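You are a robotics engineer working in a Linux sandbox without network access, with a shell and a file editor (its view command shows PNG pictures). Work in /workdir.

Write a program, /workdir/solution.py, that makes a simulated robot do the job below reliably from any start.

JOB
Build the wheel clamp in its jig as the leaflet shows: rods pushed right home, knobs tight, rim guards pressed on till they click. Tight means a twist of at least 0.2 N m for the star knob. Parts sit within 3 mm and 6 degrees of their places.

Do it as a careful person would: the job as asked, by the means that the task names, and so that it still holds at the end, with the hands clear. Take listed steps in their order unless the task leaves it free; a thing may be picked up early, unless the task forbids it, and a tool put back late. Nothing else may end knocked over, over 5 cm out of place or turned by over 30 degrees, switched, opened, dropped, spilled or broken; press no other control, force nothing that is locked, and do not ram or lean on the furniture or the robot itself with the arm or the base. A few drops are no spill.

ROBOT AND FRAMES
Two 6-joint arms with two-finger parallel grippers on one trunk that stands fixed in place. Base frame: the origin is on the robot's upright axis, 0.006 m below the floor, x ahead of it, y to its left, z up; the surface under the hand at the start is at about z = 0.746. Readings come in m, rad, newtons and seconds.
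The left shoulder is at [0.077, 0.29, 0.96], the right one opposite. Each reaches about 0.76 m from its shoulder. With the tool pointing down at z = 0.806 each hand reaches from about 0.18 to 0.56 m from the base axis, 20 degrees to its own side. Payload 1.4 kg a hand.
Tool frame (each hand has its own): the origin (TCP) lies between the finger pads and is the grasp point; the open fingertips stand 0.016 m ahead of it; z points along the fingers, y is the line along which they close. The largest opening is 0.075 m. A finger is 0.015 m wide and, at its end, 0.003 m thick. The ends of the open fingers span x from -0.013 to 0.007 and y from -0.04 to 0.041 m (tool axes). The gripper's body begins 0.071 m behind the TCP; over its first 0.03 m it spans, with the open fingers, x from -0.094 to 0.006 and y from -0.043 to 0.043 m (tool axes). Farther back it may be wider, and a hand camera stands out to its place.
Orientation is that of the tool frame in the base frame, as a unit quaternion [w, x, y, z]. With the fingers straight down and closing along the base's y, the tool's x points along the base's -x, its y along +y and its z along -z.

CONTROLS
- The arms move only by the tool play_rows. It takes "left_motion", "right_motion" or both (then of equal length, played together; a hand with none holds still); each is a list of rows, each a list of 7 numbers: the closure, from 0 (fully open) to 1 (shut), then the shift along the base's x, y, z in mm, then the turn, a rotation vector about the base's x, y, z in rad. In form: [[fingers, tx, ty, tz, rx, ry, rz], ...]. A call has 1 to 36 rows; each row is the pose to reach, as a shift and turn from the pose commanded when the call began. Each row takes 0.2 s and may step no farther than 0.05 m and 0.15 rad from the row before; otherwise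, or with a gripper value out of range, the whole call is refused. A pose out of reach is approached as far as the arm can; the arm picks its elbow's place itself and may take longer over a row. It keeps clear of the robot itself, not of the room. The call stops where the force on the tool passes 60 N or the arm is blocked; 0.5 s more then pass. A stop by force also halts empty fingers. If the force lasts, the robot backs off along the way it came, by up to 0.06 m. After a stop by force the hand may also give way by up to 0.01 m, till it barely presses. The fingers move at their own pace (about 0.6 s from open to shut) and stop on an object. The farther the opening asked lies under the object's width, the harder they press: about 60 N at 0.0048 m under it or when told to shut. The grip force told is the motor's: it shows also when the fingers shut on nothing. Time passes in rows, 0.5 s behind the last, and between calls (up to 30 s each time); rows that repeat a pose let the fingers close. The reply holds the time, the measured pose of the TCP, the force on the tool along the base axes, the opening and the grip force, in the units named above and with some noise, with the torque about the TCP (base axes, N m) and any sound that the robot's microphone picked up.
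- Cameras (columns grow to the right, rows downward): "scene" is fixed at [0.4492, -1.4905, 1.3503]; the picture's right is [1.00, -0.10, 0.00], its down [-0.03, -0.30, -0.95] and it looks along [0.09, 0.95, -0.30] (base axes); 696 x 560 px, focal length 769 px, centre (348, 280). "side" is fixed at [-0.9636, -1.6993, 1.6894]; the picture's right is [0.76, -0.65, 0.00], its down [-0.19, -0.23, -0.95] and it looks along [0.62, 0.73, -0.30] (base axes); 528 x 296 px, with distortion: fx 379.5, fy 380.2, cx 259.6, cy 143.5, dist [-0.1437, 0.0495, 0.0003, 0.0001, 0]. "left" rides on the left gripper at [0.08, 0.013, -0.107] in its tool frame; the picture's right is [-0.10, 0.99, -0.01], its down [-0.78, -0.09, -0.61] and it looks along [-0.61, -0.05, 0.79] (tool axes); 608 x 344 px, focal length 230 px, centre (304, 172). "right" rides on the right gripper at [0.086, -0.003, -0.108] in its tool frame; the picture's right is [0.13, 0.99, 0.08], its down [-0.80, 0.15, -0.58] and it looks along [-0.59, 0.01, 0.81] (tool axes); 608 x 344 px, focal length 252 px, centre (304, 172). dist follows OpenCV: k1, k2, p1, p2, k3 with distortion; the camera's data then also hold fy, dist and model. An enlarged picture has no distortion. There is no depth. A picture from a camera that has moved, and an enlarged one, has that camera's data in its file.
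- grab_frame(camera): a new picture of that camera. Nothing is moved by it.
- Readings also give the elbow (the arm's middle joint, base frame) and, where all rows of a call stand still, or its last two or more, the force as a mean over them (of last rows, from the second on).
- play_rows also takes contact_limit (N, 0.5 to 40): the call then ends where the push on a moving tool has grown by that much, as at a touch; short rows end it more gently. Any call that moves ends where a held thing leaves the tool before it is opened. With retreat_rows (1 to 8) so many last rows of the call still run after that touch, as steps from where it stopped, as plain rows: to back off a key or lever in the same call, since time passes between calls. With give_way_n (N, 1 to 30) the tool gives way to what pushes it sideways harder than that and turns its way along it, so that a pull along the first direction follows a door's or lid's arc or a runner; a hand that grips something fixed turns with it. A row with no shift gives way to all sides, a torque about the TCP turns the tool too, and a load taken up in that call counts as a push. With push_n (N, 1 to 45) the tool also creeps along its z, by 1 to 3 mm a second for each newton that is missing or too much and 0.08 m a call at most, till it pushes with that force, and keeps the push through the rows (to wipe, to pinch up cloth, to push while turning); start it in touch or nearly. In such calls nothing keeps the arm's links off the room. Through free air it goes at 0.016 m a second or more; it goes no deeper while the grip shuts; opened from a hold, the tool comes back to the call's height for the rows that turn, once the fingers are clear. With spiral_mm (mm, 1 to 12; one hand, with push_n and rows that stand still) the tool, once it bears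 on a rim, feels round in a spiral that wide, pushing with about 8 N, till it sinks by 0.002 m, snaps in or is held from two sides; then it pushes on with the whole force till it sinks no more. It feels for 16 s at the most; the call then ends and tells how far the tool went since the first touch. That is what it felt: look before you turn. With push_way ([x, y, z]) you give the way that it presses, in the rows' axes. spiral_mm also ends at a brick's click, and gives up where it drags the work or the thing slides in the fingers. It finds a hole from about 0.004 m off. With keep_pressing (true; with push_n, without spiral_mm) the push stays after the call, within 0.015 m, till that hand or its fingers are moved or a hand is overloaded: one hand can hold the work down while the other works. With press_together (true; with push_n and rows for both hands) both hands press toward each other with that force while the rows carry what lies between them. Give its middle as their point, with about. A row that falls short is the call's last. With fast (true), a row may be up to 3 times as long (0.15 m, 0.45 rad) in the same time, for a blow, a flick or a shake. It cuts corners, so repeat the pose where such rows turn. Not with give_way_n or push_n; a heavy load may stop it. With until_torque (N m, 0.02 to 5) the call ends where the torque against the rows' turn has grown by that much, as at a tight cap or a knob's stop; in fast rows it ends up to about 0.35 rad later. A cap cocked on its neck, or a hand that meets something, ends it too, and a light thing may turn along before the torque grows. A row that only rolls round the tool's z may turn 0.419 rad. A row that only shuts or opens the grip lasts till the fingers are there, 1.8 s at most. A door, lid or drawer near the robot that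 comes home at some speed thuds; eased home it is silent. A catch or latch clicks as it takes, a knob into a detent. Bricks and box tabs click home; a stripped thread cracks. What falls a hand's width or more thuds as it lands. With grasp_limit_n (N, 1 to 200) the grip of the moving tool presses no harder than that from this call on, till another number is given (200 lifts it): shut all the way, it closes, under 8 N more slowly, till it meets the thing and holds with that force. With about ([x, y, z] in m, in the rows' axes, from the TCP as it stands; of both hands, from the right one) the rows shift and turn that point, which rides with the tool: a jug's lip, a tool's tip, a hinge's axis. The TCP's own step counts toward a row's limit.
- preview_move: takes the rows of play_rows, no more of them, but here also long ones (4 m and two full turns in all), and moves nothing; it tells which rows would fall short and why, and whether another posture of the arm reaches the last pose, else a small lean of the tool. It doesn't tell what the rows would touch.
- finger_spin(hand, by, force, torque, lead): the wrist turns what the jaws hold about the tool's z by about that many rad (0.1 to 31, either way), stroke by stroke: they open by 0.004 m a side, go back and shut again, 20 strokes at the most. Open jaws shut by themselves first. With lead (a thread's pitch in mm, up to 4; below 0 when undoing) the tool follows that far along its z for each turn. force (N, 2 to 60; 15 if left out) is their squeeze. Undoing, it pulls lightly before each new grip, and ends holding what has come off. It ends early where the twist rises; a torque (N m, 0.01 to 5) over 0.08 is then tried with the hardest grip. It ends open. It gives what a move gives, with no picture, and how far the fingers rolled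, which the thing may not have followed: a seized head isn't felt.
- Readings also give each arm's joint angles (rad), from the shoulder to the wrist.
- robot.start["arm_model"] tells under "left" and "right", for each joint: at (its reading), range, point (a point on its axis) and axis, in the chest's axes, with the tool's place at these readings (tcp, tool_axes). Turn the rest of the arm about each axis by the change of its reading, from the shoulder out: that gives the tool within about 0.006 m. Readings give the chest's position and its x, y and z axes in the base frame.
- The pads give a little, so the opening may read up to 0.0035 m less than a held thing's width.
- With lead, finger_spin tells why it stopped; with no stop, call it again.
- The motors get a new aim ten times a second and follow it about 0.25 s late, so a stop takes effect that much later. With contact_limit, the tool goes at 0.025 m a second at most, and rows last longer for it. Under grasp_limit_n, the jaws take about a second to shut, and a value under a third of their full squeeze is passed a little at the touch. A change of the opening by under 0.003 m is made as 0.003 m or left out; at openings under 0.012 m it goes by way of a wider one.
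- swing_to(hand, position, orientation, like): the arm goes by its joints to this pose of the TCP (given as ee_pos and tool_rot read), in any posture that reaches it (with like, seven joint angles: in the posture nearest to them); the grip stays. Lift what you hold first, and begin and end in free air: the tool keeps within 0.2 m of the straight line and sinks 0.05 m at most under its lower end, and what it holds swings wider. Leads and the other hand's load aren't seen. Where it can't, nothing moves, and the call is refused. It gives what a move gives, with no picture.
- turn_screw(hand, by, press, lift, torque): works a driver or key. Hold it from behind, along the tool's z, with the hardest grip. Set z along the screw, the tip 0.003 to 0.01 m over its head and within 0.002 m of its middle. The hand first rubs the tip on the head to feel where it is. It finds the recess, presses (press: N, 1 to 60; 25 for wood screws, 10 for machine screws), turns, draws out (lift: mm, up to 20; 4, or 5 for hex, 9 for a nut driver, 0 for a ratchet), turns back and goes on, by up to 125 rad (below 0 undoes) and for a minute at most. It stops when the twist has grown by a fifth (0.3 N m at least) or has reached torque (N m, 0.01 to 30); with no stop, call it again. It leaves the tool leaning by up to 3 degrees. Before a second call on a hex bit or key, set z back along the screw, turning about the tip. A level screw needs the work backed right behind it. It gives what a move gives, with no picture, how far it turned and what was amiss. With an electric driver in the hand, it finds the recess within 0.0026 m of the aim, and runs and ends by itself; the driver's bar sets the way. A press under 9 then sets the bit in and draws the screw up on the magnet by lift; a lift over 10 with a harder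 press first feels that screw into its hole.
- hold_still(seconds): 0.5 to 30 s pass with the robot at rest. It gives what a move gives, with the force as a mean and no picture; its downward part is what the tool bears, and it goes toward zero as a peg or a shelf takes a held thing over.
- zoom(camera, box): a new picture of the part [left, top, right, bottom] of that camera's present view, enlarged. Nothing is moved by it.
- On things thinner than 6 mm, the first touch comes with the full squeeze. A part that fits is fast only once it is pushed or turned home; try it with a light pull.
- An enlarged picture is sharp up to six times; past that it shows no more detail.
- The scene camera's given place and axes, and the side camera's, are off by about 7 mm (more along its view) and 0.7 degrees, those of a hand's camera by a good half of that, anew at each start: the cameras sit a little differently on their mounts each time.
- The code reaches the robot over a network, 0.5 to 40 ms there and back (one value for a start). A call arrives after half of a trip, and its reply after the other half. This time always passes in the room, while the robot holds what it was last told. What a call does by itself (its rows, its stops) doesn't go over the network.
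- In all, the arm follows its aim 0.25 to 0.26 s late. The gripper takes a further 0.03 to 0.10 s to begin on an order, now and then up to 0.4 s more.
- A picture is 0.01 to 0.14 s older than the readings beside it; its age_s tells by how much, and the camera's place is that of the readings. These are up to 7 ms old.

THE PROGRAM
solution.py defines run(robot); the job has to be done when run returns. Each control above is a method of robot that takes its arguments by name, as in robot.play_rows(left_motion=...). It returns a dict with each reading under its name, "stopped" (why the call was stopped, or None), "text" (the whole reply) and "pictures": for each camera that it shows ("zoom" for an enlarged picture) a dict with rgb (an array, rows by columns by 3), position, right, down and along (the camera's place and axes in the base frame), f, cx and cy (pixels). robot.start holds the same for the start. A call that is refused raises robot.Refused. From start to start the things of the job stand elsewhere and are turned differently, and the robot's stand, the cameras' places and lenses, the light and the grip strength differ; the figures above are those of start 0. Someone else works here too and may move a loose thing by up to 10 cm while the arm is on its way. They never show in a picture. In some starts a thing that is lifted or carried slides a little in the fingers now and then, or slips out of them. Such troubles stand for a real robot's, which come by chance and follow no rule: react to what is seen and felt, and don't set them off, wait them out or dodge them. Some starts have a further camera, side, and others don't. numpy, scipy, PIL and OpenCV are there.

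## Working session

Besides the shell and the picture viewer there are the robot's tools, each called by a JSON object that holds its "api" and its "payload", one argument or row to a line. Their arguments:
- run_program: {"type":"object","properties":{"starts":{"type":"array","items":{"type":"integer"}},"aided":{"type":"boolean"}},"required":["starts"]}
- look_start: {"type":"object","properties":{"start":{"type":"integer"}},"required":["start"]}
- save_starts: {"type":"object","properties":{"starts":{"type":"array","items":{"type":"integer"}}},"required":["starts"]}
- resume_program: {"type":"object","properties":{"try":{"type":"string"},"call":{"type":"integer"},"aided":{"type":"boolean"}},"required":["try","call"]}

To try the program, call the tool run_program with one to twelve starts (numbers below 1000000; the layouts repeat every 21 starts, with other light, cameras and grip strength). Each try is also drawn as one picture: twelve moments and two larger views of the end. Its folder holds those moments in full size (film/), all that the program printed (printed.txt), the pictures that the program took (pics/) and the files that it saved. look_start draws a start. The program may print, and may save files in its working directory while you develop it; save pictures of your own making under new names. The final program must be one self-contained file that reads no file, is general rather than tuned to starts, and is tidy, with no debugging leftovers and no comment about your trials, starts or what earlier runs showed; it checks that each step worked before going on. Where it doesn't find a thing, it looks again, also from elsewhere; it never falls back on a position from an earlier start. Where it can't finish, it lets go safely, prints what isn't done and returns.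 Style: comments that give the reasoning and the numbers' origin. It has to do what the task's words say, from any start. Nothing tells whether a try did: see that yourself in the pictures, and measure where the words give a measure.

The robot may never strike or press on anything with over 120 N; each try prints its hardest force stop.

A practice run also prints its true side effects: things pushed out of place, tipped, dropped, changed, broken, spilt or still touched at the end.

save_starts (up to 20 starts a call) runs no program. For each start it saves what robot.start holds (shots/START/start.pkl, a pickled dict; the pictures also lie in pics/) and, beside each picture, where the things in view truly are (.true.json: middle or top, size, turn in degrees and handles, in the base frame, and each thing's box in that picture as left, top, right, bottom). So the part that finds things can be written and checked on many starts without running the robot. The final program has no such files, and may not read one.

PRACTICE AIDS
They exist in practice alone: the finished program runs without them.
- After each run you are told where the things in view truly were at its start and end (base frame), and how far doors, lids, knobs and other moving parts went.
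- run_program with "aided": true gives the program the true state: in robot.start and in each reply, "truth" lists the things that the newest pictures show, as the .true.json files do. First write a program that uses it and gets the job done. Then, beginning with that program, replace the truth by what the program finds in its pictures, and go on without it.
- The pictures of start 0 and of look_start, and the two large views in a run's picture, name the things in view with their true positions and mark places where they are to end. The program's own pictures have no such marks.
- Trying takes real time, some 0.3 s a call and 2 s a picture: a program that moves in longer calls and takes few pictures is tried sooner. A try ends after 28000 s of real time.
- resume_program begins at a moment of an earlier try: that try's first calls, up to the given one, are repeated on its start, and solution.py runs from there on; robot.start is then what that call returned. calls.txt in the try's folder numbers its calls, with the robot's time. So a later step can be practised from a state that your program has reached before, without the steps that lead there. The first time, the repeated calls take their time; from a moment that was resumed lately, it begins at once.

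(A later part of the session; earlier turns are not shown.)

```bash
cd /workdir && cat src/50_bench.py src/68_locate.py src/70_survey.py
```

```text
# ---------------------------------------------------------------------------------------------
# The bench: what stands where, and how a hand gets about without touching it.
# ---------------------------------------------------------------------------------------------

ROOMY = 21.0  # mm of clearance beyond which more is of no use
UNSEEN = 90.0  # the tallest loose part, a claw, stands under this height even on a plate
SIGHT = 18 * DEG  # the middle of the camera's free sight, from the tool's z towards the fingers


class Bench:
    def __init__(self, robot):
        self.arms = [Arm(robot, 'right'), Arm(robot, 'left')]
        self.scale = 1.0
        self.kinds = make_kinds(self.scale)
        self.things, self.seats = [], []
        self.jig = None
        self.table = 746.0  # as the task gives it, till it is measured
        self.border = None  # of the mat, as lines
        self.unseen = UNSEEN  # the height up to which unknown things may stand on the bench

    def on_mat(self, points):
        """How far points lie inside the mat's border."""
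        return -(points[..., :2] @ self.border[:, :2].T + self.border[:, 2]).max(-1)

    def but(self, thing):
        return [other for other in self.things if other is not thing]

    def hulls(self, without=None, near=None):
        """The solids that may hide something; with `near`, only those within 200 mm of it."""
        return [hull.moved(thing.T) for thing in self.but(without)
                if near is None or thing.distance(near[None], 0)[0] < 200
                for hull in thing.shape.hulls]

    def clearance(self, tools, balls, things, table=True):
        """For each tool pose, the least distance of the balls that ride on it from the things."""
        centres = (tools[:, :3].transpose(1, 0, 2).reshape(-1, 4)
                   @ np.vstack([balls[:, :3].T, np.ones(len(balls))])).reshape(3, -1)
        radii = np.tile(balls[:, 3], len(tools))
        lows, highs = centres - radii - ROOMY, centres + radii + ROOMY
        free = ROOMY + np.minimum(lows[2] - self.table - self.unseen, 0) * table
        least, most = lows.min(1, initial=np.inf), highs.max(1, initial=-np.inf)
        for thing in things:
            low, high = thing.box
            if (least < high).all() and (most > low).all():
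                near = np.flatnonzero((lows[2] < high[2]) & (lows[1] < high[1]) & (highs[1] > low[1])
                                      & (lows[0] < high[0]) & (highs[0] > low[0]))
                gaps = thing.distance(centres[:, near].T, ROOMY + radii[near]) - radii[near]
                free[near] = np.minimum(free[near], gaps)
        return free.reshape(len(tools), len(balls)).min(1)

    def motor_clearance(self, arm, tools):
        """The same for the wrist's motor, which stands out to one side and does not roll with the hand."""
        wrists = arm.base @ links(arm.posture(tools))[3]
        return self.clearance(wrists, np.array([[-56, 0, WRIST_LINK, 40]]), self.but(arm.load))

    def other(self, arm):
        return self.arms[arm is self.arms[0]]

    def apart(self, arm, q):
        """For each posture, how far the arm stays from the other one."""
        other = self.other(arm).skeleton(self.other(arm).q)
        return np.linalg.norm(arm.skeleton(q)[:, :, None] - other, axis=3).min((1, 2)) - 2 * 65

    def leeway(self, arm, tools):
        """For each tool pose, how far the hand as it is now, and its load, stay from everything."""
        balls = hand_balls(max(arm.gap, arm.opening), arm.mount)
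        if arm.load:
            balls = np.vstack([balls, arm.load.kind.balls(arm.hold)])
        return np.minimum(self.clearance(tools, balls, self.but(arm.load)), self.motor_clearance(arm, tools))

    def route(self, arm, T):
        """Joint readings that take the tool to T: up, across and down, as low as is safe."""
        ends = np.array([arm.true_pose(arm.aim), T])
        first, last = arm.posture([arm.aim, arm.reading_for(T)])
        best = (-math.inf, None)
        for height in self.table + np.array([0, 60, 90, 120, 150, 180, 220, 270]):
            for drawn_in in (0, 0.15, 0.35):
                over = ends.copy()
                over[:, 2, 3] = np.maximum(over[:, 2, 3], height)
                over[:, :2, 3] += drawn_in * (arm.base[:2, 3] - over[:, :2, 3])
                stops = [first, *in_range(arm.joints(over)[0], 0.03), last]
                path = np.vstack([np.linspace(a, b, 2 + int(np.abs(b - a).max() / 0.025))
                                  for a, b in zip(stops, stops[1:])])
                tools = arm.true_pose(arm.base @ links(path)[6])
                free = np.minimum(self.leeway(arm, tools), self.apart(arm, path))
                gone = np.cumsum(np.r_[0, np.linalg.norm(np.diff(tools[:, :3, 3], axis=0), axis=1)])
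                # The ends may be tight; away from them the path has to gain room, up to 18 mm.
                needed = np.minimum(np.minimum(free[0] + gone / 5, free[-1] + (gone[-1] - gone) / 5) - 2, 18)
                spare = (free - needed).min()
                if spare >= 0:
                    return path
                if spare > best[0] and free.min() > min(free[0], free[-1], 6) - 3:
                    best = (spare, path)
        if best[1] is None:
            raise Trouble(f'no free way for the {arm.side} hand')
        return best[1]

    def travel(self, arm, T):
        arm.follow(self.route(arm, T))
        # In free air friction accounts for 5 mm of lag at most; more is a lasting offset.
        if arm.lag > 7:
            arm.aim = arm.reading

    def park(self, arm):
        """Hold a hand high over its own side of the bench, out of the other one's way."""
        outward = math.copysign(25 * DEG, arm.base[1, 3])
        T = arm.base @ spin(2, outward) @ at(260, 0, 0) @ facing(0, 15 * DEG)
        if norm(twist_to(arm.tool, T)[:3]) > 30:
            self.travel(arm, T)

    def viewpoints(self, arm, point, distances, slopes, rolls=(0,)):
        """Reachable, free tool poses that show a point in the camera's free sight, along lines
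        `slopes` degrees from the upright. Returns them with their joint readings."""
        grid = np.array(list(itertools.product(distances, slopes, range(-180, 180, 15), rolls)), float)
        slope, towards, roll = grid[:, 1:].T * DEG
        tools = facing(towards, slope) @ spin(2, roll)
        tools[:, :3, 3] = point - grid[:, :1] * tools[:, :3, 2]
        tools = tools @ spin(1, SIGHT) @ at(*-arm.mount[:3, 3])
        q, slack = arm.joints(tools)
        good = (slack > 0.1) & (tools[:, 0, 3] > 170) & (np.abs(q[:, 0]) < 1.3) & (self.apart(arm, q) > 30)
        good[good] = self.leeway(arm, tools[good]) > 20
        return tools[good], q[good]

    def vantage(self, arm, thing, marks, dislike):
        """The best tool pose from which the camera sees these points of a thing, and its cost."""
        middle = marks.mean(0)
        tools, q = self.viewpoints(arm, middle, (220, 280, 340, 400), (10, 25, 40, 55, 65), (-75, 0, 75))
        eyes = (tools @ arm.mount)[:, :3, 3]
        costs = (np.linalg.norm(eyes - middle, axis=1) / 150 + np.abs(q[:, 4:]).sum(1) + dislike(unit(eyes - middle))
                 + np.linalg.norm(tools[:, :3, 3] - arm.tool[:3, 3], axis=1) / 500)
        hulls = self.hulls(thing, middle) + self.other(arm).hulls()
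        best = (math.inf, None)
        for k in np.argsort(costs):
            if costs[k] < best[0]:
                best = min(best, (costs[k] + 8 * hidden(eyes[k], marks, hulls).mean(), tools[k]), key=rating)
        return best

    def face(self, thing, marks, dislike, arms=None):
        """Bring whichever camera does it best into sight of these points, and return its arm.
        `dislike` gives a cost for each direction from the points to the camera."""
        cost, T, arm = min(((*self.vantage(arm, thing, marks, dislike), arm) for arm in arms or self.arms), key=rating)
        if T is None:
            raise Trouble('no camera can get near enough')
        if not arms:
            self.park(self.other(arm))
        self.travel(arm, T)
        return arm


SHELVES = {'jig': PLATE_TOP, 'holder': 7.4, 'rack': 12.7}  # what else a part may lie on, and how high


def levelled(kind, T):
    """A fitted pose, set flat on a face if it is within 5 degrees of that."""
    up = kind.rests[np.argmin(np.abs(kind.rests[:, 2, 2] - T[2, 2])), 2, :3]
    if abs(up[2]) < 0.9:
        twins = spin(2, [heading(T[2]) - heading(up)]) if kind.round else kind.twins
        T = max(T @ twins, key=lambda twin: twin[2, :3] @ up)
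    return turned(T, arc(T[:3, :3] @ up, EZ), apply(T, kind.middle)) if angle(T[2, :3], up) < 5 * DEG else T


def shelves_under(bench, points, within):
    """For each point, the height of the table or of a shelf that is `within` mm of being under it."""
    heights = np.full(len(points), bench.table)
    for other in bench.things:
        if other.name in SHELVES:
            top = bench.table + SHELVES[other.name] * bench.scale
            heights[other.distance(points * [1, 1, 0] + (top - 2) * EZ, 10) < within] = top
    return heights


def grounded(bench, kind, T, eye):
    """A fitted pose, moved along the line of sight onto what the thing lies on. Far from the jig,
    where the arms were measured, a camera's height is off by up to 4 mm."""
    middle = apply(T, kind.middle)
    if kind.name == 'guide rod':
        # Pictures give its height only to some 8 mm, but it lies as low as its supports allow.
        level, along = unit(T[:3, 2] * [1, 1, 0]), np.linspace(*kind.shape.bounds[:, 2], 61)
        slopes = np.linspace(-0.1, 0.1, 101)
        lows = (shelves_under(bench, middle + along[:, None] * level, -1) - slopes[:, None] * along).max(1)
        rises, most = lows.min(keepdims=True) + kind.shape.bounds[1, 0] - middle[2], 11
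        resting = turned(T, arc(T[:3, 2], unit(level + slopes[lows.argmin()] * EZ)), middle)
    else:
        levels = np.r_[bench.table, shelves_under(bench, kind.balls(T)[:, :3], 1)]
        rises, most, resting = levels - apply(T, kind.shape.corners)[:, 2].min(), 6, T
    rise, sight = rises[np.abs(rises).argmin()], unit(eye - middle)
    if abs(rise) > most and rises[0] < 0:
        return T
    return shifted(resting, rise * (sight / sight[2] if sight[2] > 0.6 else EZ))


def right_way_round(bench, T, view):
    """The end bracket's outline is the same both ways round. On one long side it has steel caps,
    which are far brighter than the black face, and on the other bores, which are darker."""
    def brightness(points):
        points = [(side * x, face * HALF_WIDTH['end bracket'], BORE_Z + z) for x, z, _ in points for side in (-1, 1)]
        pixels = view.project(apply(T, np.array(points) * bench.scale))
        x, y = np.clip(np.round(pixels), 0, view.size - 1).astype(int).T
        return view.rgb[y, x].mean() + 8

    face = np.sign((view.eye - T[:3, 3]) @ T[:3, 1])
    return (brightness(circle(3) + BORE_X * EX) > 1.25 * brightness(circle(3) + 12 * EX)) == (face > 0)


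def locate(bench, thing, views, reach, fresh=False):
    """Measure the pose of a thing; False if it is not within `reach` mm of where it is believed to
    be. With `fresh`, its height is not known well, a small one may also lie on another face, and
    of a rod an end has to show."""
    kind, middle, view = thing.kind, thing.middle, views[0]
    others = bench.hulls(thing, middle)
    prior = spread((0.6 * reach, 0.6 * reach, 6 if fresh else 2.5), np.array([1.5, 1.5, 15]) * DEG)
    poses, fits = [thing.T], [Fit(thing.T)]
    if kind.name == 'guide rod':
        poses, fits = [], [fit_rod(kind.shape, thing.T, views, prior, reach, others)]
    elif fresh and np.ptp(kind.shape.bounds, axis=0).max() < 75:
        floor = thing.corners[:, 2].min()
        for rest in kind.rests:
            rest = at(*-apply(rest, kind.middle)[:2]) @ rest
            poses += list(at(*middle[:2], floor) @ spin(2, np.arange(0, kind.period(rest), 12 * DEG)) @ rest)
    elif np.ptp(kind.shape.bounds, axis=0).max() >= 75:
        # A bracket's end comes so near the camera that some mm more or less change its looks.
        poses += [shifted(thing.T, share * reach * unit((middle - view.eye) * [1, 1, 0])) for share in (-0.5, 0.5)]
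    starts = [found for T in poses for found in slide(kind.shape, T, view, reach, 2, others, 2)]
    for T in poses[:1] + [T for _, T in sorted(starts, key=rating)[-5:]]:
        sight = apply(T, kind.middle) - view.eye
        if len(poses) <= 3 and unit(sight)[2] < -0.4:
            T = shifted(T, sight * (middle[2] - view.eye[2] - sight[2]) / sight[2])
        rough = refine(kind.shape, T, views, prior, others, 2)
        fits.append(refine(kind.shape, rough.T, views, prior, others, 2, T))
    fit = max(fits, key=lambda fit: fit.score)
    seen = levelled(kind, fit.T)
    for view in views: view.log['fits'].append((thing.name, seen))  #D
    P('  locate', thing.name, '%.2f' % fit.score, fit.count, tw(twist_to(thing.T, seen)), 'dz %.1f' % (seen - grounded(bench, kind, seen, view.eye))[2, 3], terr(Thing(kind, seen)))  #D
    if fit.score < FOUND or fresh and not fit.count:
        return False
    thing.T = grounded(bench, kind, seen, view.eye) if fresh else seen
    return True


# Survey postures: distance of the tool from the arm's base, its lean, and the arm's turns
# outwards (degrees). Together they show each spot within reach in two pictures or more.
SURVEY = ((200, -8, (35, 0, -35)), (300, -5, (-55, -20, 15, 50)), (420, 5, (28, 3, -22, -47)),
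          (490, 12, (-25, 10)))
# What is on the bench. Large things come first, so that bits of them are not taken for small ones.
STOCK = {'leaflet': 1, 'holder': 1, 'sliding bracket': 1, 'head carriage': 1, 'rack': 1,
         'guide rod': 2, 'end bracket': 1, 'rim guard': 4, 'clamp claw': 4, 'star knob': 2}


def survey(bench, offset=0):
    views = []
    for arm in bench.arms:
        bench.park(bench.other(arm))
        for reach, lean, headings in SURVEY:
            for turn in np.sign(arm.base[1, 3]) * np.add(headings, offset) * DEG:
                tools = np.array([arm.base @ spin(2, turn) @ at(r) @ facing(0, (lean + more) * DEG)
                                  for r in range(reach, reach - 200, -25) for more in (0, 8)])
                tools[:, 2, 3] = bench.table + 170
                good = (arm.joints(tools)[1] > 0.05) & (bench.leeway(arm, tools) > 20)
                if good.any():
                    bench.travel(arm, tools[good][0])
                    views.append(arm.look())
    return views


def likeness(sights, used):
    """A cost for lines of sight that are within 40 degrees of those used before."""
    return sum(6 * np.maximum(0.7 - np.linalg.norm(sights - sight, axis=1), 0) for sight in used)


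def look_round(bench, points, count):
    """Pictures of a patch of the bench, from sides as unlike as can be."""
    views, middle = [], points.mean(0)
    for _ in range(count):
        used = [unit(view.eye - middle) for view in views]
        arm = bench.face(None, middle[None] + 40 * EZ, lambda sights: likeness(sights, used) - 2 * sights[:, 2])
        views.append(arm.look(points, 30))
    return views


def side_view(bench, rod, arms=None, ends=(-1, 1), used=()):
    """A picture of one half of a rod, from the side: it is too long to be seen well all at once."""
    def dislike(sights):
        return 4 * np.abs(sights @ rod.T[:3, 2]) + 6 * np.abs(sights[:, 2] - 0.65) + 2 * likeness(sights, used)

    halves = [apply(rod.T, np.linspace(0, end * (rod.shape.bounds[1, 2] + 25), 12)[:, None] * EZ) for end in ends]
    half = min(halves, key=lambda half: min(bench.vantage(arm, rod, half[5:], dislike)[0] for arm in arms or bench.arms))
    return bench.face(rod, half[5:], dislike, arms).look(half, 35)


def inspect(bench, thing):
    """Look at a supposed part from close by and measure its pose. False if it is not there."""
    if thing.name == 'guide rod':
        views = [side_view(bench, thing, ends=[1])]
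        views.append(side_view(bench, thing, ends=[-1], used=[-views[0].T[:3, 2]]))
    else:
        # The end bracket's way round shows on its long sides.
        liked = 4 * thing.T[:3, 1] if thing.name == 'end bracket' else EZ
        views = [bench.face(thing, thing.marks, lambda sights: -np.abs(sights @ liked)).look(thing.corners, 18)]
    found = locate(bench, thing, views, 18, fresh=True)
    if found and thing.name == 'end bracket' and not right_way_round(bench, thing.T, views[0]):
        thing.T = thing.T @ spin(2, math.pi)
    return found and not any(clash(thing, other) for other in bench.but(thing))


def register(bench, candidates, tries):
    """Add the first of some candidates to the bench that proves to be there."""
    for thing in itertools.islice(candidates, tries):
        with contextlib.suppress(Trouble):
            if not thing.loose or inspect(bench, thing):
                bench.things.append(thing)
                return True
    return False


def seek(bench, kind, near=None):
    """Find one more part of a kind, however it lies: round the place `near`, then all over."""
    bench.unseen = UNSEEN
    for attempt in range(near is None, 3):
        if attempt == 0:
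            views = look_round(bench, circle(150) + [*near[:2], bench.table], 3)
        else:
            # A black part on a black plate shows only in enlarged pictures.
            views, near = survey(bench, 8 * (-1) ** attempt), None
            for plate in bench.things:
                if plate.name in ('jig', 'holder', 'rack'):
                    views += look_round(bench, plate.corners, 2)
        if register(bench, Search(bench, views).find(kind, kind.rests, near), 4):
            bench.unseen = 0
            return
    raise Trouble(f'a {kind.name} was not found')


def restock(bench):
    for name, count in STOCK.items():
        while bench.kinds[name].part and sum(thing.name == name for thing in bench.things) < count:
            seek(bench, bench.kinds[name])
    bench.unseen = 0


def take_stock(bench):
    search = Search(bench, survey(bench))
    bench.border = search.mat_border()
    bench.things = [thing for thing in bench.things if thing.name not in STOCK]
    for name, count in STOCK.items():
        # Claws and knobs are laid out upright as a rule; fallen ones are sought if some are missing.
        kind = bench.kinds[name]
        candidates = search.find(kind, kind.rests if name == 'rim guard' else kind.rests[:1])
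        for _ in range(count):
            register(bench, candidates, 2)
    restock(bench)
```

```bash
cd /workdir && cat src/80_plan.py
```

```text
# ---------------------------------------------------------------------------------------------
# Planning. A part can go from one place to another if one arm can hold it in the same grip at
# both. Where no grip serves, it is set down on the way, to be taken anew or by the other hand.
# ---------------------------------------------------------------------------------------------

HOVER = 40.0  # mm over a grip, from where the hand goes straight down
SPARE = (14.0, 7.0)  # how much wider than a part the fingers open: as a rule, and in a tight spot
ROD_HELD = 135.0  # mm of a rod that are pushed in before it is let go: it then lies in two brackets
IN_THE_WAY = 12.0  # the cost of having to move another part first; one move costs about 3
TOO_TIGHT = 1000.0
# How far a part may lean when it is let go and still fall onto the intended face: about half
# the angle at which it would tip over.
LEANS = {'rim guard': (0, -10, 10, -20, 20), 'star knob': (0, -8, 8)}


class Place:
    """A pose for a part, with the shifts from it that the part passes on its way there."""
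    fussy = 1  # how much an upright hand is worth
    twins = None  # the turns in which the part may lie there, if not just those that look alike

    def __init__(self, T, way=(HOVER * EZ, 0 * EZ), leans=(0,)):
        self.T, self.way, self.leans = T, way, leans


class Seat(Place):
    """A part's place in the clamp. It goes `depth` mm into or onto the part in the seat `host`."""
    fussy = 3

    def __init__(self, label, name, T, host, depth, way=None):
        super().__init__(T, way or ((depth + 15) * EZ, 0 * EZ))
        self.label, self.name, self.host, self.depth = label, name, host, depth
        self.thing, self.firm, self.done = None, False, False  # firm: pushed or turned to its stop


def make_seats(bench):
    """The leaflet's steps, in its order. Far holes come first: the hand leans over the near ones."""
    def on(host, x=0.0, y=0.0, z=0.0):
        return (host.T if host else bench.jig.T) @ at(*np.array([x, y, z]) * bench.scale)

    scale, along = bench.scale, bench.jig.T[:3, 1]
    end, carriage, slider = seats = [
        Seat(name, name, on(None, y=y, z=POCKET_FLOOR), None, (POCKET_TOP - POCKET_FLOOR) * scale)
        for name, y in POCKET_Y.items()]
    sides = (('far', 1), ('near', -1))
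    depth = (POCKET_Y[end.name] - POCKET_Y[slider.name] + 2 * HALF_WIDTH[end.name]) * scale
    for word, side in sides:
        T = on(end, side * BORE_X, HALF_WIDTH[end.name] - ROD_HALF, BORE_Z) @ spin(0, 90 * DEG)
        seats.append(Seat(f'{word} guide rod', 'guide rod', T, slider, depth,
                          (-(depth + 15) * along, (ROD_HELD - depth) * along)))
    for host in (carriage, slider):
        seats.append(Seat(f'star knob of the {host.name}', 'star knob', on(host, z=BRACKET_TOP), host,
                          (STUD_TOP - BRACKET_TOP) * scale))
        seats[-1].twins = turns(36)
    claws = [Seat(f'{word} claw of the {host.name}', 'clamp claw',
                  on(host, x=side * EAR_HOLE_X, z=BRACKET_TOP - CLAW_PIN), host, CLAW_PIN * scale)
             for word, side in sides for host in (end, slider)]
    return seats + claws + [Seat(f'rim guard on the {claw.label}', 'rim guard', on(claw, z=CLAW_SHOULDER),
                                 claw.host, (CLAW_LENGTH - CLAW_SHOULDER) * scale) for claw in claws]


def short_of(values, wanted, least):
    """A cost that rises from 0 at `wanted` to 1 at `least`. A little below that will do for a
    part that is in the hand already, but not for a plan."""
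    share = np.maximum((wanted - values) / (wanted - least), 0)
    return share * np.select([share > 1.3, share > 1], [np.inf, TOO_TIGHT], 1)


def reach_costs(arm, tools, place):
    """How awkward these tool poses are for an arm, all along its way to a place."""
    tilt = np.arccos(np.clip(-tools[..., 2, 2], -1, 1))
    costs = np.where(tilt < 72 * DEG, 0, np.inf)
    for shift in place.way:
        k = costs < np.inf
        costs[k] = np.maximum(costs[k], 3 * short_of(arm.joints(shifted(tools[k], shift), 1)[1], 0.3, 0.04))
    return costs + place.fussy * ((tilt / (50 * DEG)) ** 2 + (tilt / (56 * DEG)) ** 6)


def room_costs(bench, arm, thing, tools, gap):
    """How tight it is for the hand at these poses round a thing. Fingertips may come right down
    on what is fixed, and within 2.5 mm of its sides. The rest of the hand should keep well clear
    of it, and nothing may touch a loose part."""
    balls, others = hand_balls(gap, arm.mount), bench.but(thing)
    fingers = balls[:, 2] > -55
    fixed, loose = ([other for other in others if other.loose == flag] for flag in (False, True))
    body = np.minimum(bench.clearance(tools, balls[~fingers], fixed), bench.motor_clearance(arm, tools))
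    return (short_of(bench.clearance(shifted(tools, 2.5 * EZ), balls[fingers], fixed), 6, 2.5) + 2 * short_of(body, 14, 1)
            + np.minimum(2 * short_of(bench.clearance(tools, balls, loose, False), 15, 4), IN_THE_WAY))


def best_tools(bench, arm, thing, place, grips):
    """For each grip, the best tool pose at a place, its cost, and how wide to open there."""
    tools, leaning = poses_at(thing.kind, place, grips.poses)
    bound = reach_costs(arm, tools, place) + leaning[:, None] + grips.costs / 2
    costs, gaps = np.full(bound.shape, np.inf), np.zeros(bound.shape)
    rank = bound.argsort(0).argsort(0)
    # Room is slow to work out, so poses are tried in order of promise till none can do better.
    for first, last in ((0, 1), (1, 4), (4, 12), (12, 40)):
        for (extra, spare), width in itertools.product(enumerate(SPARE), set(grips.widths)):
            k = (rank >= first) & (rank < last) & (bound + extra + 0.7 < costs.min(0)) & (grips.widths == width)
            if k.any():
                new = bound[k] + extra + room_costs(bench, arm, thing, shifted(tools[k], place.way[-1]), width + spare)
                gaps[k] = np.where(new < costs[k], width + spare, gaps[k])
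                costs[k] = np.minimum(new, costs[k])
    best = costs.argmin(0), np.arange(len(grips.poses))
    return tools[best], costs[best], gaps[best]


def poses_at(kind, place, grips):
    """Tool poses for each grip (second axis) and each way that a part may lie or lean at a place."""
    twins = kind.twins if place.twins is None else place.twins
    lying = (place.T @ twins)[:, None] + np.zeros_like(grips)
    middle, floor = apply(place.T, kind.middle), apply(place.T, kind.shape.corners)[:, 2].min()
    poses = []
    for lean in place.leans:
        T = lying.copy()
        if lean:
            axes = (lying @ grips)[..., :3, 1].reshape(-1, 3)
            R = Rotation.from_rotvec(axes * lean * DEG).as_matrix().reshape(*T.shape[:2], 3, 3)
            T[..., :3, :] = R @ shifted(T, -middle)[..., :3, :]
            lowest = (T[..., 2, :3] @ kind.shape.corners[::3].T).min(-1) + T[..., 2, 3]
            T[..., :3, 3] += middle * [1, 1, 0] + (floor - lowest)[..., None] * EZ
        poses.append(T @ grips)
    return np.vstack(poses), np.repeat(np.abs(place.leans) / 15, len(twins))


class Grasps:
    """For each arm and each grip, the best tool pose at a place, its cost and its opening."""

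    def __init__(self, bench, thing, place, grips=None):
        self.place, self.grips = place, grips or thing.kind.grips
        self.tools, self.costs, self.gaps = map(np.array, zip(*(
            best_tools(bench, arm, thing, place, self.grips) for arm in bench.arms)))


class Move:
    """One carry of a thing, as the first of those that cost `cost` in all. With no end given, it
    is laid wherever that is easiest once it is in the hand."""

    def __init__(self, bench, thing, start, end=None, cost=None):
        costs = start.costs + (end.costs if end else 0)
        a, g = np.unravel_index(costs.argmin(), costs.shape)
        self.thing, self.arm, self.place = thing, bench.arms[a], end and end.place
        self.cost, self.gap = costs.min() if cost is None else cost, start.gaps[a, g]
        self.pick, self.put = start.tools[a, g], end and end.tools[a, g]
        self.drags = start.grips is thing.kind.drags

    def room(self, bench, other):
        """How far another thing stays from the hand and from what it carries."""
        hand = hand_balls(self.gap, self.arm.mount)
        room = bench.clearance(self.pick[None], hand, [other], False)[0]
        if self.place is None:
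            return room
        laden = np.vstack([hand, self.thing.kind.balls(inv(self.pick) @ self.thing.T)])
        path = np.array([shifted(self.put, shift) for shift in np.linspace(*self.place.way, 20)])
        return min(room, bench.clearance(path, laden, [other], False).min())

    def blocker(self, bench):
        return next((other for other in bench.but(self.thing) if other.loose and self.room(bench, other) < 3.9), None)


def free_places(bench, thing, rests, waiting=None):
    """Places on the mat, well clear of everything, of the way that the rods have to go, and of
    the move that is `waiting` for this thing to make room. Those near both arms come first."""
    grid = np.stack(np.meshgrid(range(100, 900, 10), range(-800, 801, 10), [bench.table + 3], indexing='ij'), -1)
    spots, kind = grid.reshape(-1, 3), thing.kind
    room = np.min([bench.on_mat(spots) - 10] + [other.distance(spots, 150) for other in bench.but(thing)], 0)
    if thing.name != 'guide rod' and any(seat.name == 'guide rod' and not seat.done for seat in bench.seats):
        across, along, _ = apply(inv(bench.jig.T), spots).T
        room = np.minimum(room, np.maximum(np.abs(across) - 75, along))
    far = np.sort([np.linalg.norm((spots - arm.base[:3, 3])[:, :2], axis=1) for arm in bench.arms], 0)
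    places = []
    for rest in rests:
        rest = at(*-apply(rest, kind.middle)[:2]) @ rest
        for lying in spin(2, heading(bench.jig.T[:3, 0]) + np.arange(0, kind.period(rest), 45 * DEG)) @ rest:
            steps = np.unique(np.round(kind.balls(lying)[:, :2] / 10).astype(int) @ [grid.shape[1], 1])
            least = room.take(np.arange(len(spots))[:, None] + steps, mode='clip').min(1)
            merits = np.where((least > 12) & (far[0] < 620), np.minimum(least, 45) - far[1] / 15, -np.inf)
            for _ in range(12):
                if merits.max() > -np.inf:
                    spot = spots[merits.argmax()]
                    merits[np.linalg.norm(spots - spot, axis=1) < 80] = -np.inf
                    T = shifted(lying, spot - 3 * EZ)
                    if (bench.clearance(T[None], kind.balls(), bench.but(thing), False)[0] > 8
                            and (not waiting or waiting.room(bench, Thing(kind, T)) > 15)):
                        places.append(Place(T, leans=LEANS.get(thing.name, (0,))))
    return places


def carry_costs(starts, ends):
    """The cost of one carry from each of the starts to each of the ends."""
    first, last = (np.array([grasps.costs.ravel() for grasps in some]) for some in (starts, ends))
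    here, there = (np.array([grasps.place.T[:3, 3] for grasps in some]) for some in (starts, ends))
    return 3 + (first[:, None] + last).min(2) + np.linalg.norm(here[:, None] - there, axis=2) / 500


def square_moves(bench, things, seat, waiting):
    """First moves in a square grip: straight to the seat, or if that is hard by way of other places."""
    starts = {thing: Grasps(bench, thing, Place(thing.T)) for thing in things}
    goals = {thing: Grasps(bench, thing, seat) for thing in things} if seat else {}
    moves = [Move(bench, thing, starts[thing], goal, carry_costs([starts[thing]], [goal])[0, 0])
             for thing, goal in goals.items()]
    thing, kind = min(things, key=lambda thing: starts[thing].costs.min()), things[0].kind
    for rests, enough in ((kind.rests[:1], 9), (kind.rests, 25)):
        if min((move.cost for move in moves), default=np.inf) < enough or starts[thing].costs.min() >= TOO_TIGHT:
            break
        places = free_places(bench, thing, rests, waiting)
        if not places:
            continue
        puts = [Grasps(bench, thing, place) for place in places]
        picks = [Grasps(bench, thing, Place(place.T)) for place in places] if kind.name in LEANS else puts
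        onward = np.array([pick.costs.min() for pick in picks])
        if seat:
            onward, between = carry_costs(picks, [goals[thing]])[:, 0], carry_costs(picks, puts)
            for _ in range(3):
                onward = np.minimum(onward, (between + onward).min(1))
        totals = carry_costs([starts[thing]], puts)[0] + onward
        moves.append(Move(bench, thing, starts[thing], puts[totals.argmin()], totals.min()))
    return moves


def pinned(bench, thing):
    """Whether a thing lies under another, such as a bracket's ear, and cannot go straight up."""
    lifted = np.array([shifted(thing.T, height * EZ) for height in range(30, 100, 10)])
    return bench.clearance(lifted, thing.kind.balls(), [other for other in bench.things if other.seat], False).min() < 3


def hemmed_in(bench, thing):
    """Whether a part would be hard to take when its turn comes, with the clamp built that far."""
    turn = max(k for k, seat in enumerate(bench.seats) if seat.name == thing.name)
    later = copy.copy(bench)
    later.things = ([other for other in bench.things if not other.kind.part]
                    + [Thing(bench.kinds[seat.name], seat.T, seat) for seat in bench.seats[:turn]])
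    return Grasps(later, thing, Place(thing.T)).costs.min() > 5


def plan(bench, things, seat=None, waiting=None):
    """The first move of the easiest way to get one of the things to the seat, or just aside."""
    for thing in things:
        thing.T = grounded(bench, thing.kind, thing.T, thing.middle + EZ)
    kind, free = things[0].kind, [thing for thing in things if not pinned(bench, thing)]
    moves = square_moves(bench, free, seat, waiting) if free else []
    for some, grips in ((free, kind.rough), (things, kind.drags)):
        if len(grips.poses) and not any(move.cost < TOO_TIGHT for move in moves):
            moves += [Move(bench, thing, Grasps(bench, thing, Place(thing.T), grips)) for thing in some]
    if not any(move.cost < np.inf for move in moves):
        raise Lost(things[0], 'lies where no grip serves')
    return min(moves, key=lambda move: move.cost)
```

```bash
cd /workdir && cat src/85_handle.py src/95_run.py
```

```text
# ---------------------------------------------------------------------------------------------
# Handling. Every grip and every approach is measured again by the hand's camera from close by,
# because only things seen in one picture are known against each other to tenths of a mm.
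# ---------------------------------------------------------------------------------------------

PAD = np.array([1.0, 0, 10])  # where the fingers hold a part, in the tool frame


def check_grip(arm):
    """The thinnest thing that is ever held is a stud of 6 mm."""
    if arm.gap < 2.5:
        thing, arm.load = arm.load, None
        raise Lost(thing, 'is not between the fingers')


def fit_hold(bench, arm, view, askew=False):
    """Measure how the load sits in the fingers. It can only slide and turn between the pads,
    unless it was taken askew."""
    check_grip(arm)
    if arm.load.name == 'guide rod':
        return
    shape, tool = arm.load.shape, arm.tool
    believed, pad = tool @ arm.hold, apply(tool, PAD)
    others = bench.hulls(arm.load, pad)
    shift, turn = ((4, 4, 4), (20, 10, 20)) if askew else ((3, 0.3, 3), (0.7, 6, 0.7))
    prior = spread(shift, np.array(turn) * DEG, tool[:3, :3], pad - believed[:3, 3])
    trials = [a * tool[:3, 1] for a in range(-24, 25, 4)] + [a * EZ for a in range(-32, 33, 4) if askew]
    starts = [found for trial in trials for found in slide(shape, turned(believed, trial * DEG, pad), view, 10, 2, others)]
    starts = [(believed, 0), (believed, 2)] + [(T, 2) for _, T in sorted(starts, key=rating)[-3:]]
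    # It seldom slides, so a fit that has it do so must be clearly the better one.
    fit = max((refine(shape, T, [view], prior, others, level, believed, far_bias=2.5) for T, level in starts),
              key=lambda fit: fit.score - 0.02 * min(np.abs(apply(fit.T - believed, shape.corners)).max(), 4))
    view.log['fits'].append((arm.load.name, fit.T))  #D
    P('  hold %.2f' % fit.score, fit.count, tw(lever(PAD - arm.hold[:3, 3]) @ twist_to(arm.hold, inv(tool) @ fit.T)), 'gap %.1f' % arm.gap)  #D
    if fit.score > FOUND:
        arm.hold = inv(tool) @ fit.T
    arm.load.T = tool @ arm.hold


def way_out(tool):
    """The way in which open fingers come off a part: up, unless one of them lies under it."""
    return -tool[:3, 2] if abs(tool[2, 1]) > 0.7 else EZ


def grasp(bench, move):
    """Close the fingers on a thing as planned. False if it lies otherwise than the plan assumed."""
    arm, thing = move.arm, move.thing
    grip, thing.origin = inv(thing.T) @ move.pick, Place(thing.T)
    bench.park(bench.other(arm))
    arm.opening = move.gap
    hover = arm.over(shifted(move.pick, HOVER * way_out(move.pick)), 0)
    bench.travel(arm, hover)
    view = arm.look(thing.corners, 17)
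    found = locate(bench, thing, [view], 14)
    if found and thing.name == 'guide rod':
        # From above neither its ends nor its height show, and taken off centre it would droop.
        found = locate(bench, thing, [view, side_view(bench, thing, [arm])], 12, fresh=True)
    if not found:
        raise Lost(thing, 'is gone from its place')
    change = twist_to(move.pick, thing.T @ grip)
    if norm(change[:2]) > 7 or abs(change[2]) > 6 or norm(change[3:]) > 6 * DEG:
        return False
    if thing.name == 'guide rod':
        bench.travel(arm, hover)
    for height in (14, 0):
        arm.settle(shifted(thing.T @ grip, height * way_out(move.pick)))
        locate(bench, thing, [arm.look(thing.corners, 8)], 4)
    arm.settle(thing.T @ grip)
    if move.drags:
        return True
    arm.set_gap(0)
    arm.load, arm.hold, arm.clicked = thing, inv(grip), False
    check_grip(arm)
    return True


def lower(arm, height, lag=7.0):
    """Go down till the tool is at this height or trails its aim by `lag` mm, which takes about as
    many newtons, but five times that close to the shoulder; friction alone accounts for up to 4 mm
    or 8 N. Returns how far it is left above."""
    while True:
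        above, behind = arm.tool[2, 3] - height, arm.reading[2, 3] - arm.aim[2, 3]
        P('    lower above %.1f behind %.1f' % (above, behind), arm.force, (arm.reading - arm.aim)[:2, 3])  #D
        if above < 0.3 or max(behind, arm.force[2] - 8) > lag:
            return above
        arm.shift(-min(max(above, 1.5), lag + 1.5 - behind) * EZ, 4)


def let_go(arm, gap):
    arm.load = None
    arm.set_gap(gap)
    arm.shift(HOVER * way_out(arm.tool), 8)


def present_grip(arm):
    """The pads give, so a part is about 2 mm wider than the opening reads."""
    return Grips([(0, arm.gap + 2, [inv(arm.hold)])])


def way_to_hold(bench, arm, place):
    """The best tool pose that has the load at a place, as it is now held, and the opening there."""
    tools, costs, gaps = best_tools(bench, arm, arm.load, place, present_grip(arm))
    if costs[0] == np.inf:
        raise Trouble(f'the {arm.load.name} cannot be put down as it is held')
    return tools[0], gaps[0]


def carry(bench, arm, place, shift):
    """Take the load to a place but for `shift`, and see there whether it has slid. Returns the
    tool's pose for the load being at the place, and how wide the fingers may open there."""
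    bench.travel(arm, shifted(way_to_hold(bench, arm, place)[0], shift))
    fit_hold(bench, arm, arm.look(arm.load.corners, 12))
    tool, gap = way_to_hold(bench, arm, place)
    if norm(twist_to(arm.tool, tool)[3:]) > 6 * DEG:
        bench.travel(arm, shifted(tool, shift))
    return tool, gap


def easiest_place(bench, arm, waiting=None):
    """Where the load is best laid as it is now held, so that it is easy to take again."""
    thing = arm.load
    costs = [(best_tools(bench, arm, thing, place, present_grip(arm))[1][0] + norm((place.T - thing.T)[:3, 3]) / 200, place)
             for place in free_places(bench, thing, thing.kind.rests, waiting)]
    costs = [(cost + Grasps(bench, thing, Place(place.T)).costs.min(), place)
             for cost, place in sorted(costs, key=rating)[:12]]
    return min([(TOO_TIGHT, thing.origin)] + costs, key=rating)[1]


def put_down(bench, arm, place):
    thing = arm.load
    tool, gap = carry(bench, arm, place, 20 * EZ)
    arm.settle(shifted(tool, 7 * EZ), 1.5, 2, 3)
    lower(arm, tool[2, 3] - 3, 4.5)
    thing.T = shifted(place.T, (thing.middle - apply(place.T, thing.kind.middle)) * [1, 1, 0])
    let_go(arm, gap)
    # Whether a rod has stayed shows only from the side, and is seen to when it is taken again.
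    if thing.name != 'guide rod' and not locate(bench, thing, [arm.look(thing.corners, 20)], 18, fresh=True):
        raise Lost(thing, 'did not stay where it was put')


def drag(bench, move):
    """Slide a thing that lies between the open fingers by 40 mm, to where it is easier to take."""
    def dislike(way):
        path = np.array([shifted(arm.tool, share * way) for share in np.linspace(0, 1, 9)])
        free = bench.clearance(path, balls, bench.but(thing), False)
        return (min(Grasps(bench, thing, Place(shifted(thing.T, way))).costs.min(), 30) - free.mean()
                + 30 * pinned(bench, Thing(thing.kind, shifted(thing.T, way))) - 100 * min(arm.joints(path[-1])[1], 0.6)
                + 100 * max(min(free[0], 3) - free.min(), 0))

    arm, thing = move.arm, move.thing
    balls = np.vstack([hand_balls(move.gap, arm.mount), thing.kind.balls(inv(arm.tool) @ thing.T)])
    way = min(circle(40, 0, 16), key=dislike)
    P('DRAG', way)  #D
    if thing.name == 'guide rod':
        # The fingers go as low as they can and only cage it: shut, they would ride up on it.
        lower(arm, bench.table + 19, 4)
        arm.set_gap(2 * ROD_RADIUS + 3)
    else:
        arm.set_gap(0, 8)
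    arm.shift(way, 6)
    P('  dragged', arm.gap, arm.force); arm.look(thing.corners, 20)  #D
    # A knob leans with the fingers that hold it; the upper one, sinking, sets it on its hub again.
    arm.set_gap(move.gap)
    lower(arm, arm.tool[2, 3] - 3, 3)
    thing.T = shifted(thing.T, way)
    let_go(arm, move.gap)
    if not locate(bench, thing, [arm.look(thing.corners, 20)], 18, fresh=True):
        raise Lost(thing, 'did not follow the fingers')


def perform(bench, move, waiting=None):
    """Carry out a move. True if it leaves the part in the hand, ready for its seat."""
    arm = move.arm
    P('move', move.thing.name, move.thing.middle.round(), arm.side, '%.1f' % move.cost, '%.0f' % (angle(move.pick[:3, 2], -EZ) / DEG), *(('%.0f' % (angle(move.put[:3, 2], -EZ) / DEG), 'to', getattr(move.place, 'label', move.place.T[:3, 3].round())) if move.place else ['ROUGH']))  #D
    if not grasp(bench, move):
        return False
    if move.drags:
        return drag(bench, move)
    arm.shift(HOVER * EZ, 8)
    fit_hold(bench, arm, arm.look(move.thing.corners, 12), askew=move.place is None)
    if not isinstance(move.place, Seat):
        put_down(bench, arm, move.place or easiest_place(bench, arm, waiting))
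    return arm.load is not None


def make_room(bench, move):
    """Lay aside a part that stands in the way of a move. False if there is none."""
    blocker = move.blocker(bench)
    if blocker:
        perform(bench, plan(bench, [blocker], waiting=move), move)
    return blocker is not None


def bring(bench, seat):
    """Get a part for this seat into a hand, held so that it can be built in."""
    for _ in range(12):
        move = plan(bench, [thing for thing in bench.things if thing.loose and thing.name == seat.name], seat)
        if not make_room(bench, move) and perform(bench, move):
            return move.arm
    raise Trouble(f'no {seat.name} could be brought')


def see_host(bench, seat, view):
    """How the thing that takes this seat's part appears shifted in a view, as a transform."""
    host, spot = seat.host.thing if seat.host else bench.jig, seat.T[:3, 3]
    others = bench.hulls(host, host.middle)
    prior = spread(1.5, 0.3 * DEG, pivot=spot - host.T[:3, 3])
    starts = [host.T] + [T for _, T in slide(host.shape, host.T, view, 6, 1, others, 2)]
    fit = max((refine(host.shape, T, [view], prior, others, believed=host.T) for T in starts), key=lambda fit: fit.score)
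    view.log['fits'].append((host.name, fit.T))  #D
    P('  host %.2f' % fit.score, fit.count, tw(lever(spot - host.T[:3, 3]) @ twist_to(host.T, fit.T)))  #D
    return fit.T @ inv(host.T) if fit.score > FOUND else np.eye(4)


def offer(bench, arm, seat, home, short=0.0):
    """Steer the load by sight to 2.5 mm over the mouth of its seat, and `short` mm from there
    towards the camera. Returns the tool's pose for the load being home."""
    thing = arm.load
    for height in (6, 3, 2.5, 2.5, 2.5, 2.5, 2.5):
        view = arm.look(np.vstack([thing.corners, circle(24) + seat.T[:3, 3]]), 4)
        fit_hold(bench, arm, view)
        goal = see_host(bench, seat, view) @ home
        back = unit((view.eye - goal[:3, 3]) * [1, 1, 0])
        miss = twist_to(thing.T, shifted(goal, (seat.depth + height) * EZ + short * back))
        P('  miss across %.2f along %.2f' % (np.cross(miss[:3], back)[2], -miss[:3] @ back), tw(miss)[2:])  #D
        sideways = abs(np.cross(miss[:3], back)[2])
        if height < 3 and sideways < 0.45 and norm(miss[:2]) < 1 and abs(miss[2]) < 3 and norm(miss[3:]) < 2 * DEG:
            break
        arm.shift(0.75 * miss, about=thing.T[:3, 3])
    return goal @ inv(arm.hold)


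def insert(bench, arm, seat, enough):
    """Start a round part `enough` mm into its seat. Pictures tell left and right to 0.2 mm but
    distance only to 1 mm, so it lands short and slides on, lightly, till it drops in. Returns the
    tool's height for the part being home, and how wide the fingers may open there."""
    tool, gap = carry(bench, arm, seat, seat.way[0])
    home = tool @ arm.hold
    for short in (1.2, 2, 3, 0.5, 2, 4, -1):
        tool = offer(bench, arm, seat, home, short)
        ready, mouth = arm.aim, shifted(tool @ arm.hold, seat.depth * EZ)[:3, 3]
        onward = unit((mouth - (tool @ arm.mount)[:3, 3]) * [1, 1, 0])
        for slide_on, sink in ((0, arm.load.T[2, 3] - mouth[2] + 2), (2, 2), (0.5, 2), (0, 2), (0, 2), (0, 2)):
            arm.shift(slide_on * onward - sink * EZ, 1.5)
            off = arm.load.T[:3, 3] - mouth
            P('  @ %.2f %.2f %.2f' % (np.cross(off, onward)[2], off @ onward, off[2]), 'behind %.1f' % (arm.reading - arm.aim)[2, 3], arm.force)  #D
            if norm(off[:2]) > 4 or off[2] < 1.5 - enough:
                break
        # Once it has caught, leaning fingers jam it sideways; a push straight down frees it.
        if off[2] < -1.5:
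            for _ in range(2):
                arm.push(arm.tool, -5 * EZ)
            off = arm.load.T[:3, 3] - mouth
            P('  @ %.2f %.2f %.2f' % (np.cross(off, onward)[2], off @ onward, off[2]), 'pushed', arm.force)  #D
            if off[2] < -enough and norm(off[:2]) < 7:
                return tool[2, 3], gap
        P('MISSED')  #D
        arm.shift(twist_to(arm.aim, shifted(ready, 8 * EZ)))
    raise Trouble(f'the {seat.label} does not go on')


# ---------------------------------------------------------------------------------------------
# The job as a whole, and getting back on track after a slip or a part that someone has moved.
# ---------------------------------------------------------------------------------------------

def free_hands(bench):
    """Take off all force, lift the hands, and lay down whatever they still hold."""
    for arm in bench.arms:
        if arm.lag > 7:
            arm.push(arm.tool, 0 * EZ)
        if arm.load and arm.load.loose:
            with contextlib.suppress(Trouble):
                arm.set_gap(0)
                check_grip(arm)
                arm.shift(HOVER / 2 * EZ)
                fit_hold(bench, arm, arm.look(arm.load.corners, 20))
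                put_down(bench, arm, easiest_place(bench, arm))
        if arm.load:
            # As a last resort it is let down onto whatever lies under it.
            arm.load.lost |= arm.load.loose
            with contextlib.suppress(Trouble):
                lower(arm, bench.table, 5)
            let_go(arm, arm.gap + SPARE[0])
        elif arm.tool[2, 3] < bench.table + 130:
            let_go(arm, arm.opening or arm.gap + SPARE[0])


def find_lost(bench):
    for thing in [thing for thing in bench.things if thing.lost]:
        bench.things.remove(thing)
        if thing.seat:
            thing.seat.thing, thing.seat.firm = None, False
        seek(bench, thing.kind, thing.middle)
    restock(bench)


def fetch_early(bench):
    """For far parts the hand has to come in low, which it can only do while the jig is empty."""
    find_lost(bench)
    for thing in [thing for thing in bench.things if thing.name in ('star knob', 'clamp claw', 'rim guard')] * 6:
        if hemmed_in(bench, thing):
            move = plan(bench, [thing])
            if not make_room(bench, move):
                perform(bench, move)


def build_in(bench, seat):
    place, finish = STEPS[seat.name]
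    arm = None
    find_lost(bench)
    if seat.thing is None:
        arm = bring(bench, seat)
        place(bench, arm, seat)
    finish(bench, seat, arm)
    seat.done = True
    ckpt(bench, seat.label)  #D


def persist(tries, step, bench, *arguments):
    """Do a step; if anything at all goes wrong in it, free the hands and begin it again."""
    for attempt in range(tries):
        try:
            if attempt:
                free_hands(bench)
            return step(bench, *arguments)
        except Exception as trouble:
            P('TROUBLE', trouble if isinstance(trouble, Trouble) else traceback.format_exc()); ckpt(bench, 'trouble')  #D
            if attempt == tries - 1:
                raise
            print(f'Trying again: {trouble}')


def run(robot):
    bench = Bench(robot)
    try:
        persist(3, calibrate, bench)
        persist(3, take_stock, bench)
        bench.seats = make_seats(bench)
        ckpt(bench, 'stock')  #D
        with contextlib.suppress(Trouble):
            persist(4, fetch_early, bench)
        ckpt(bench, 'early')  #D
        for seat in bench.seats:
            persist(6, build_in, bench, seat)
        print('The clamp is built.')
    except Exception as trouble:
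        left = [seat.label for seat in bench.seats if not seat.done] or ['the whole clamp']
        print(f'Stopped: {trouble}. Not done: {", ".join(left)}.')
            free_hands(bench)
    for arm in bench.arms:
        with contextlib.suppress(Trouble, robot.Refused):
            bench.park(arm)
```

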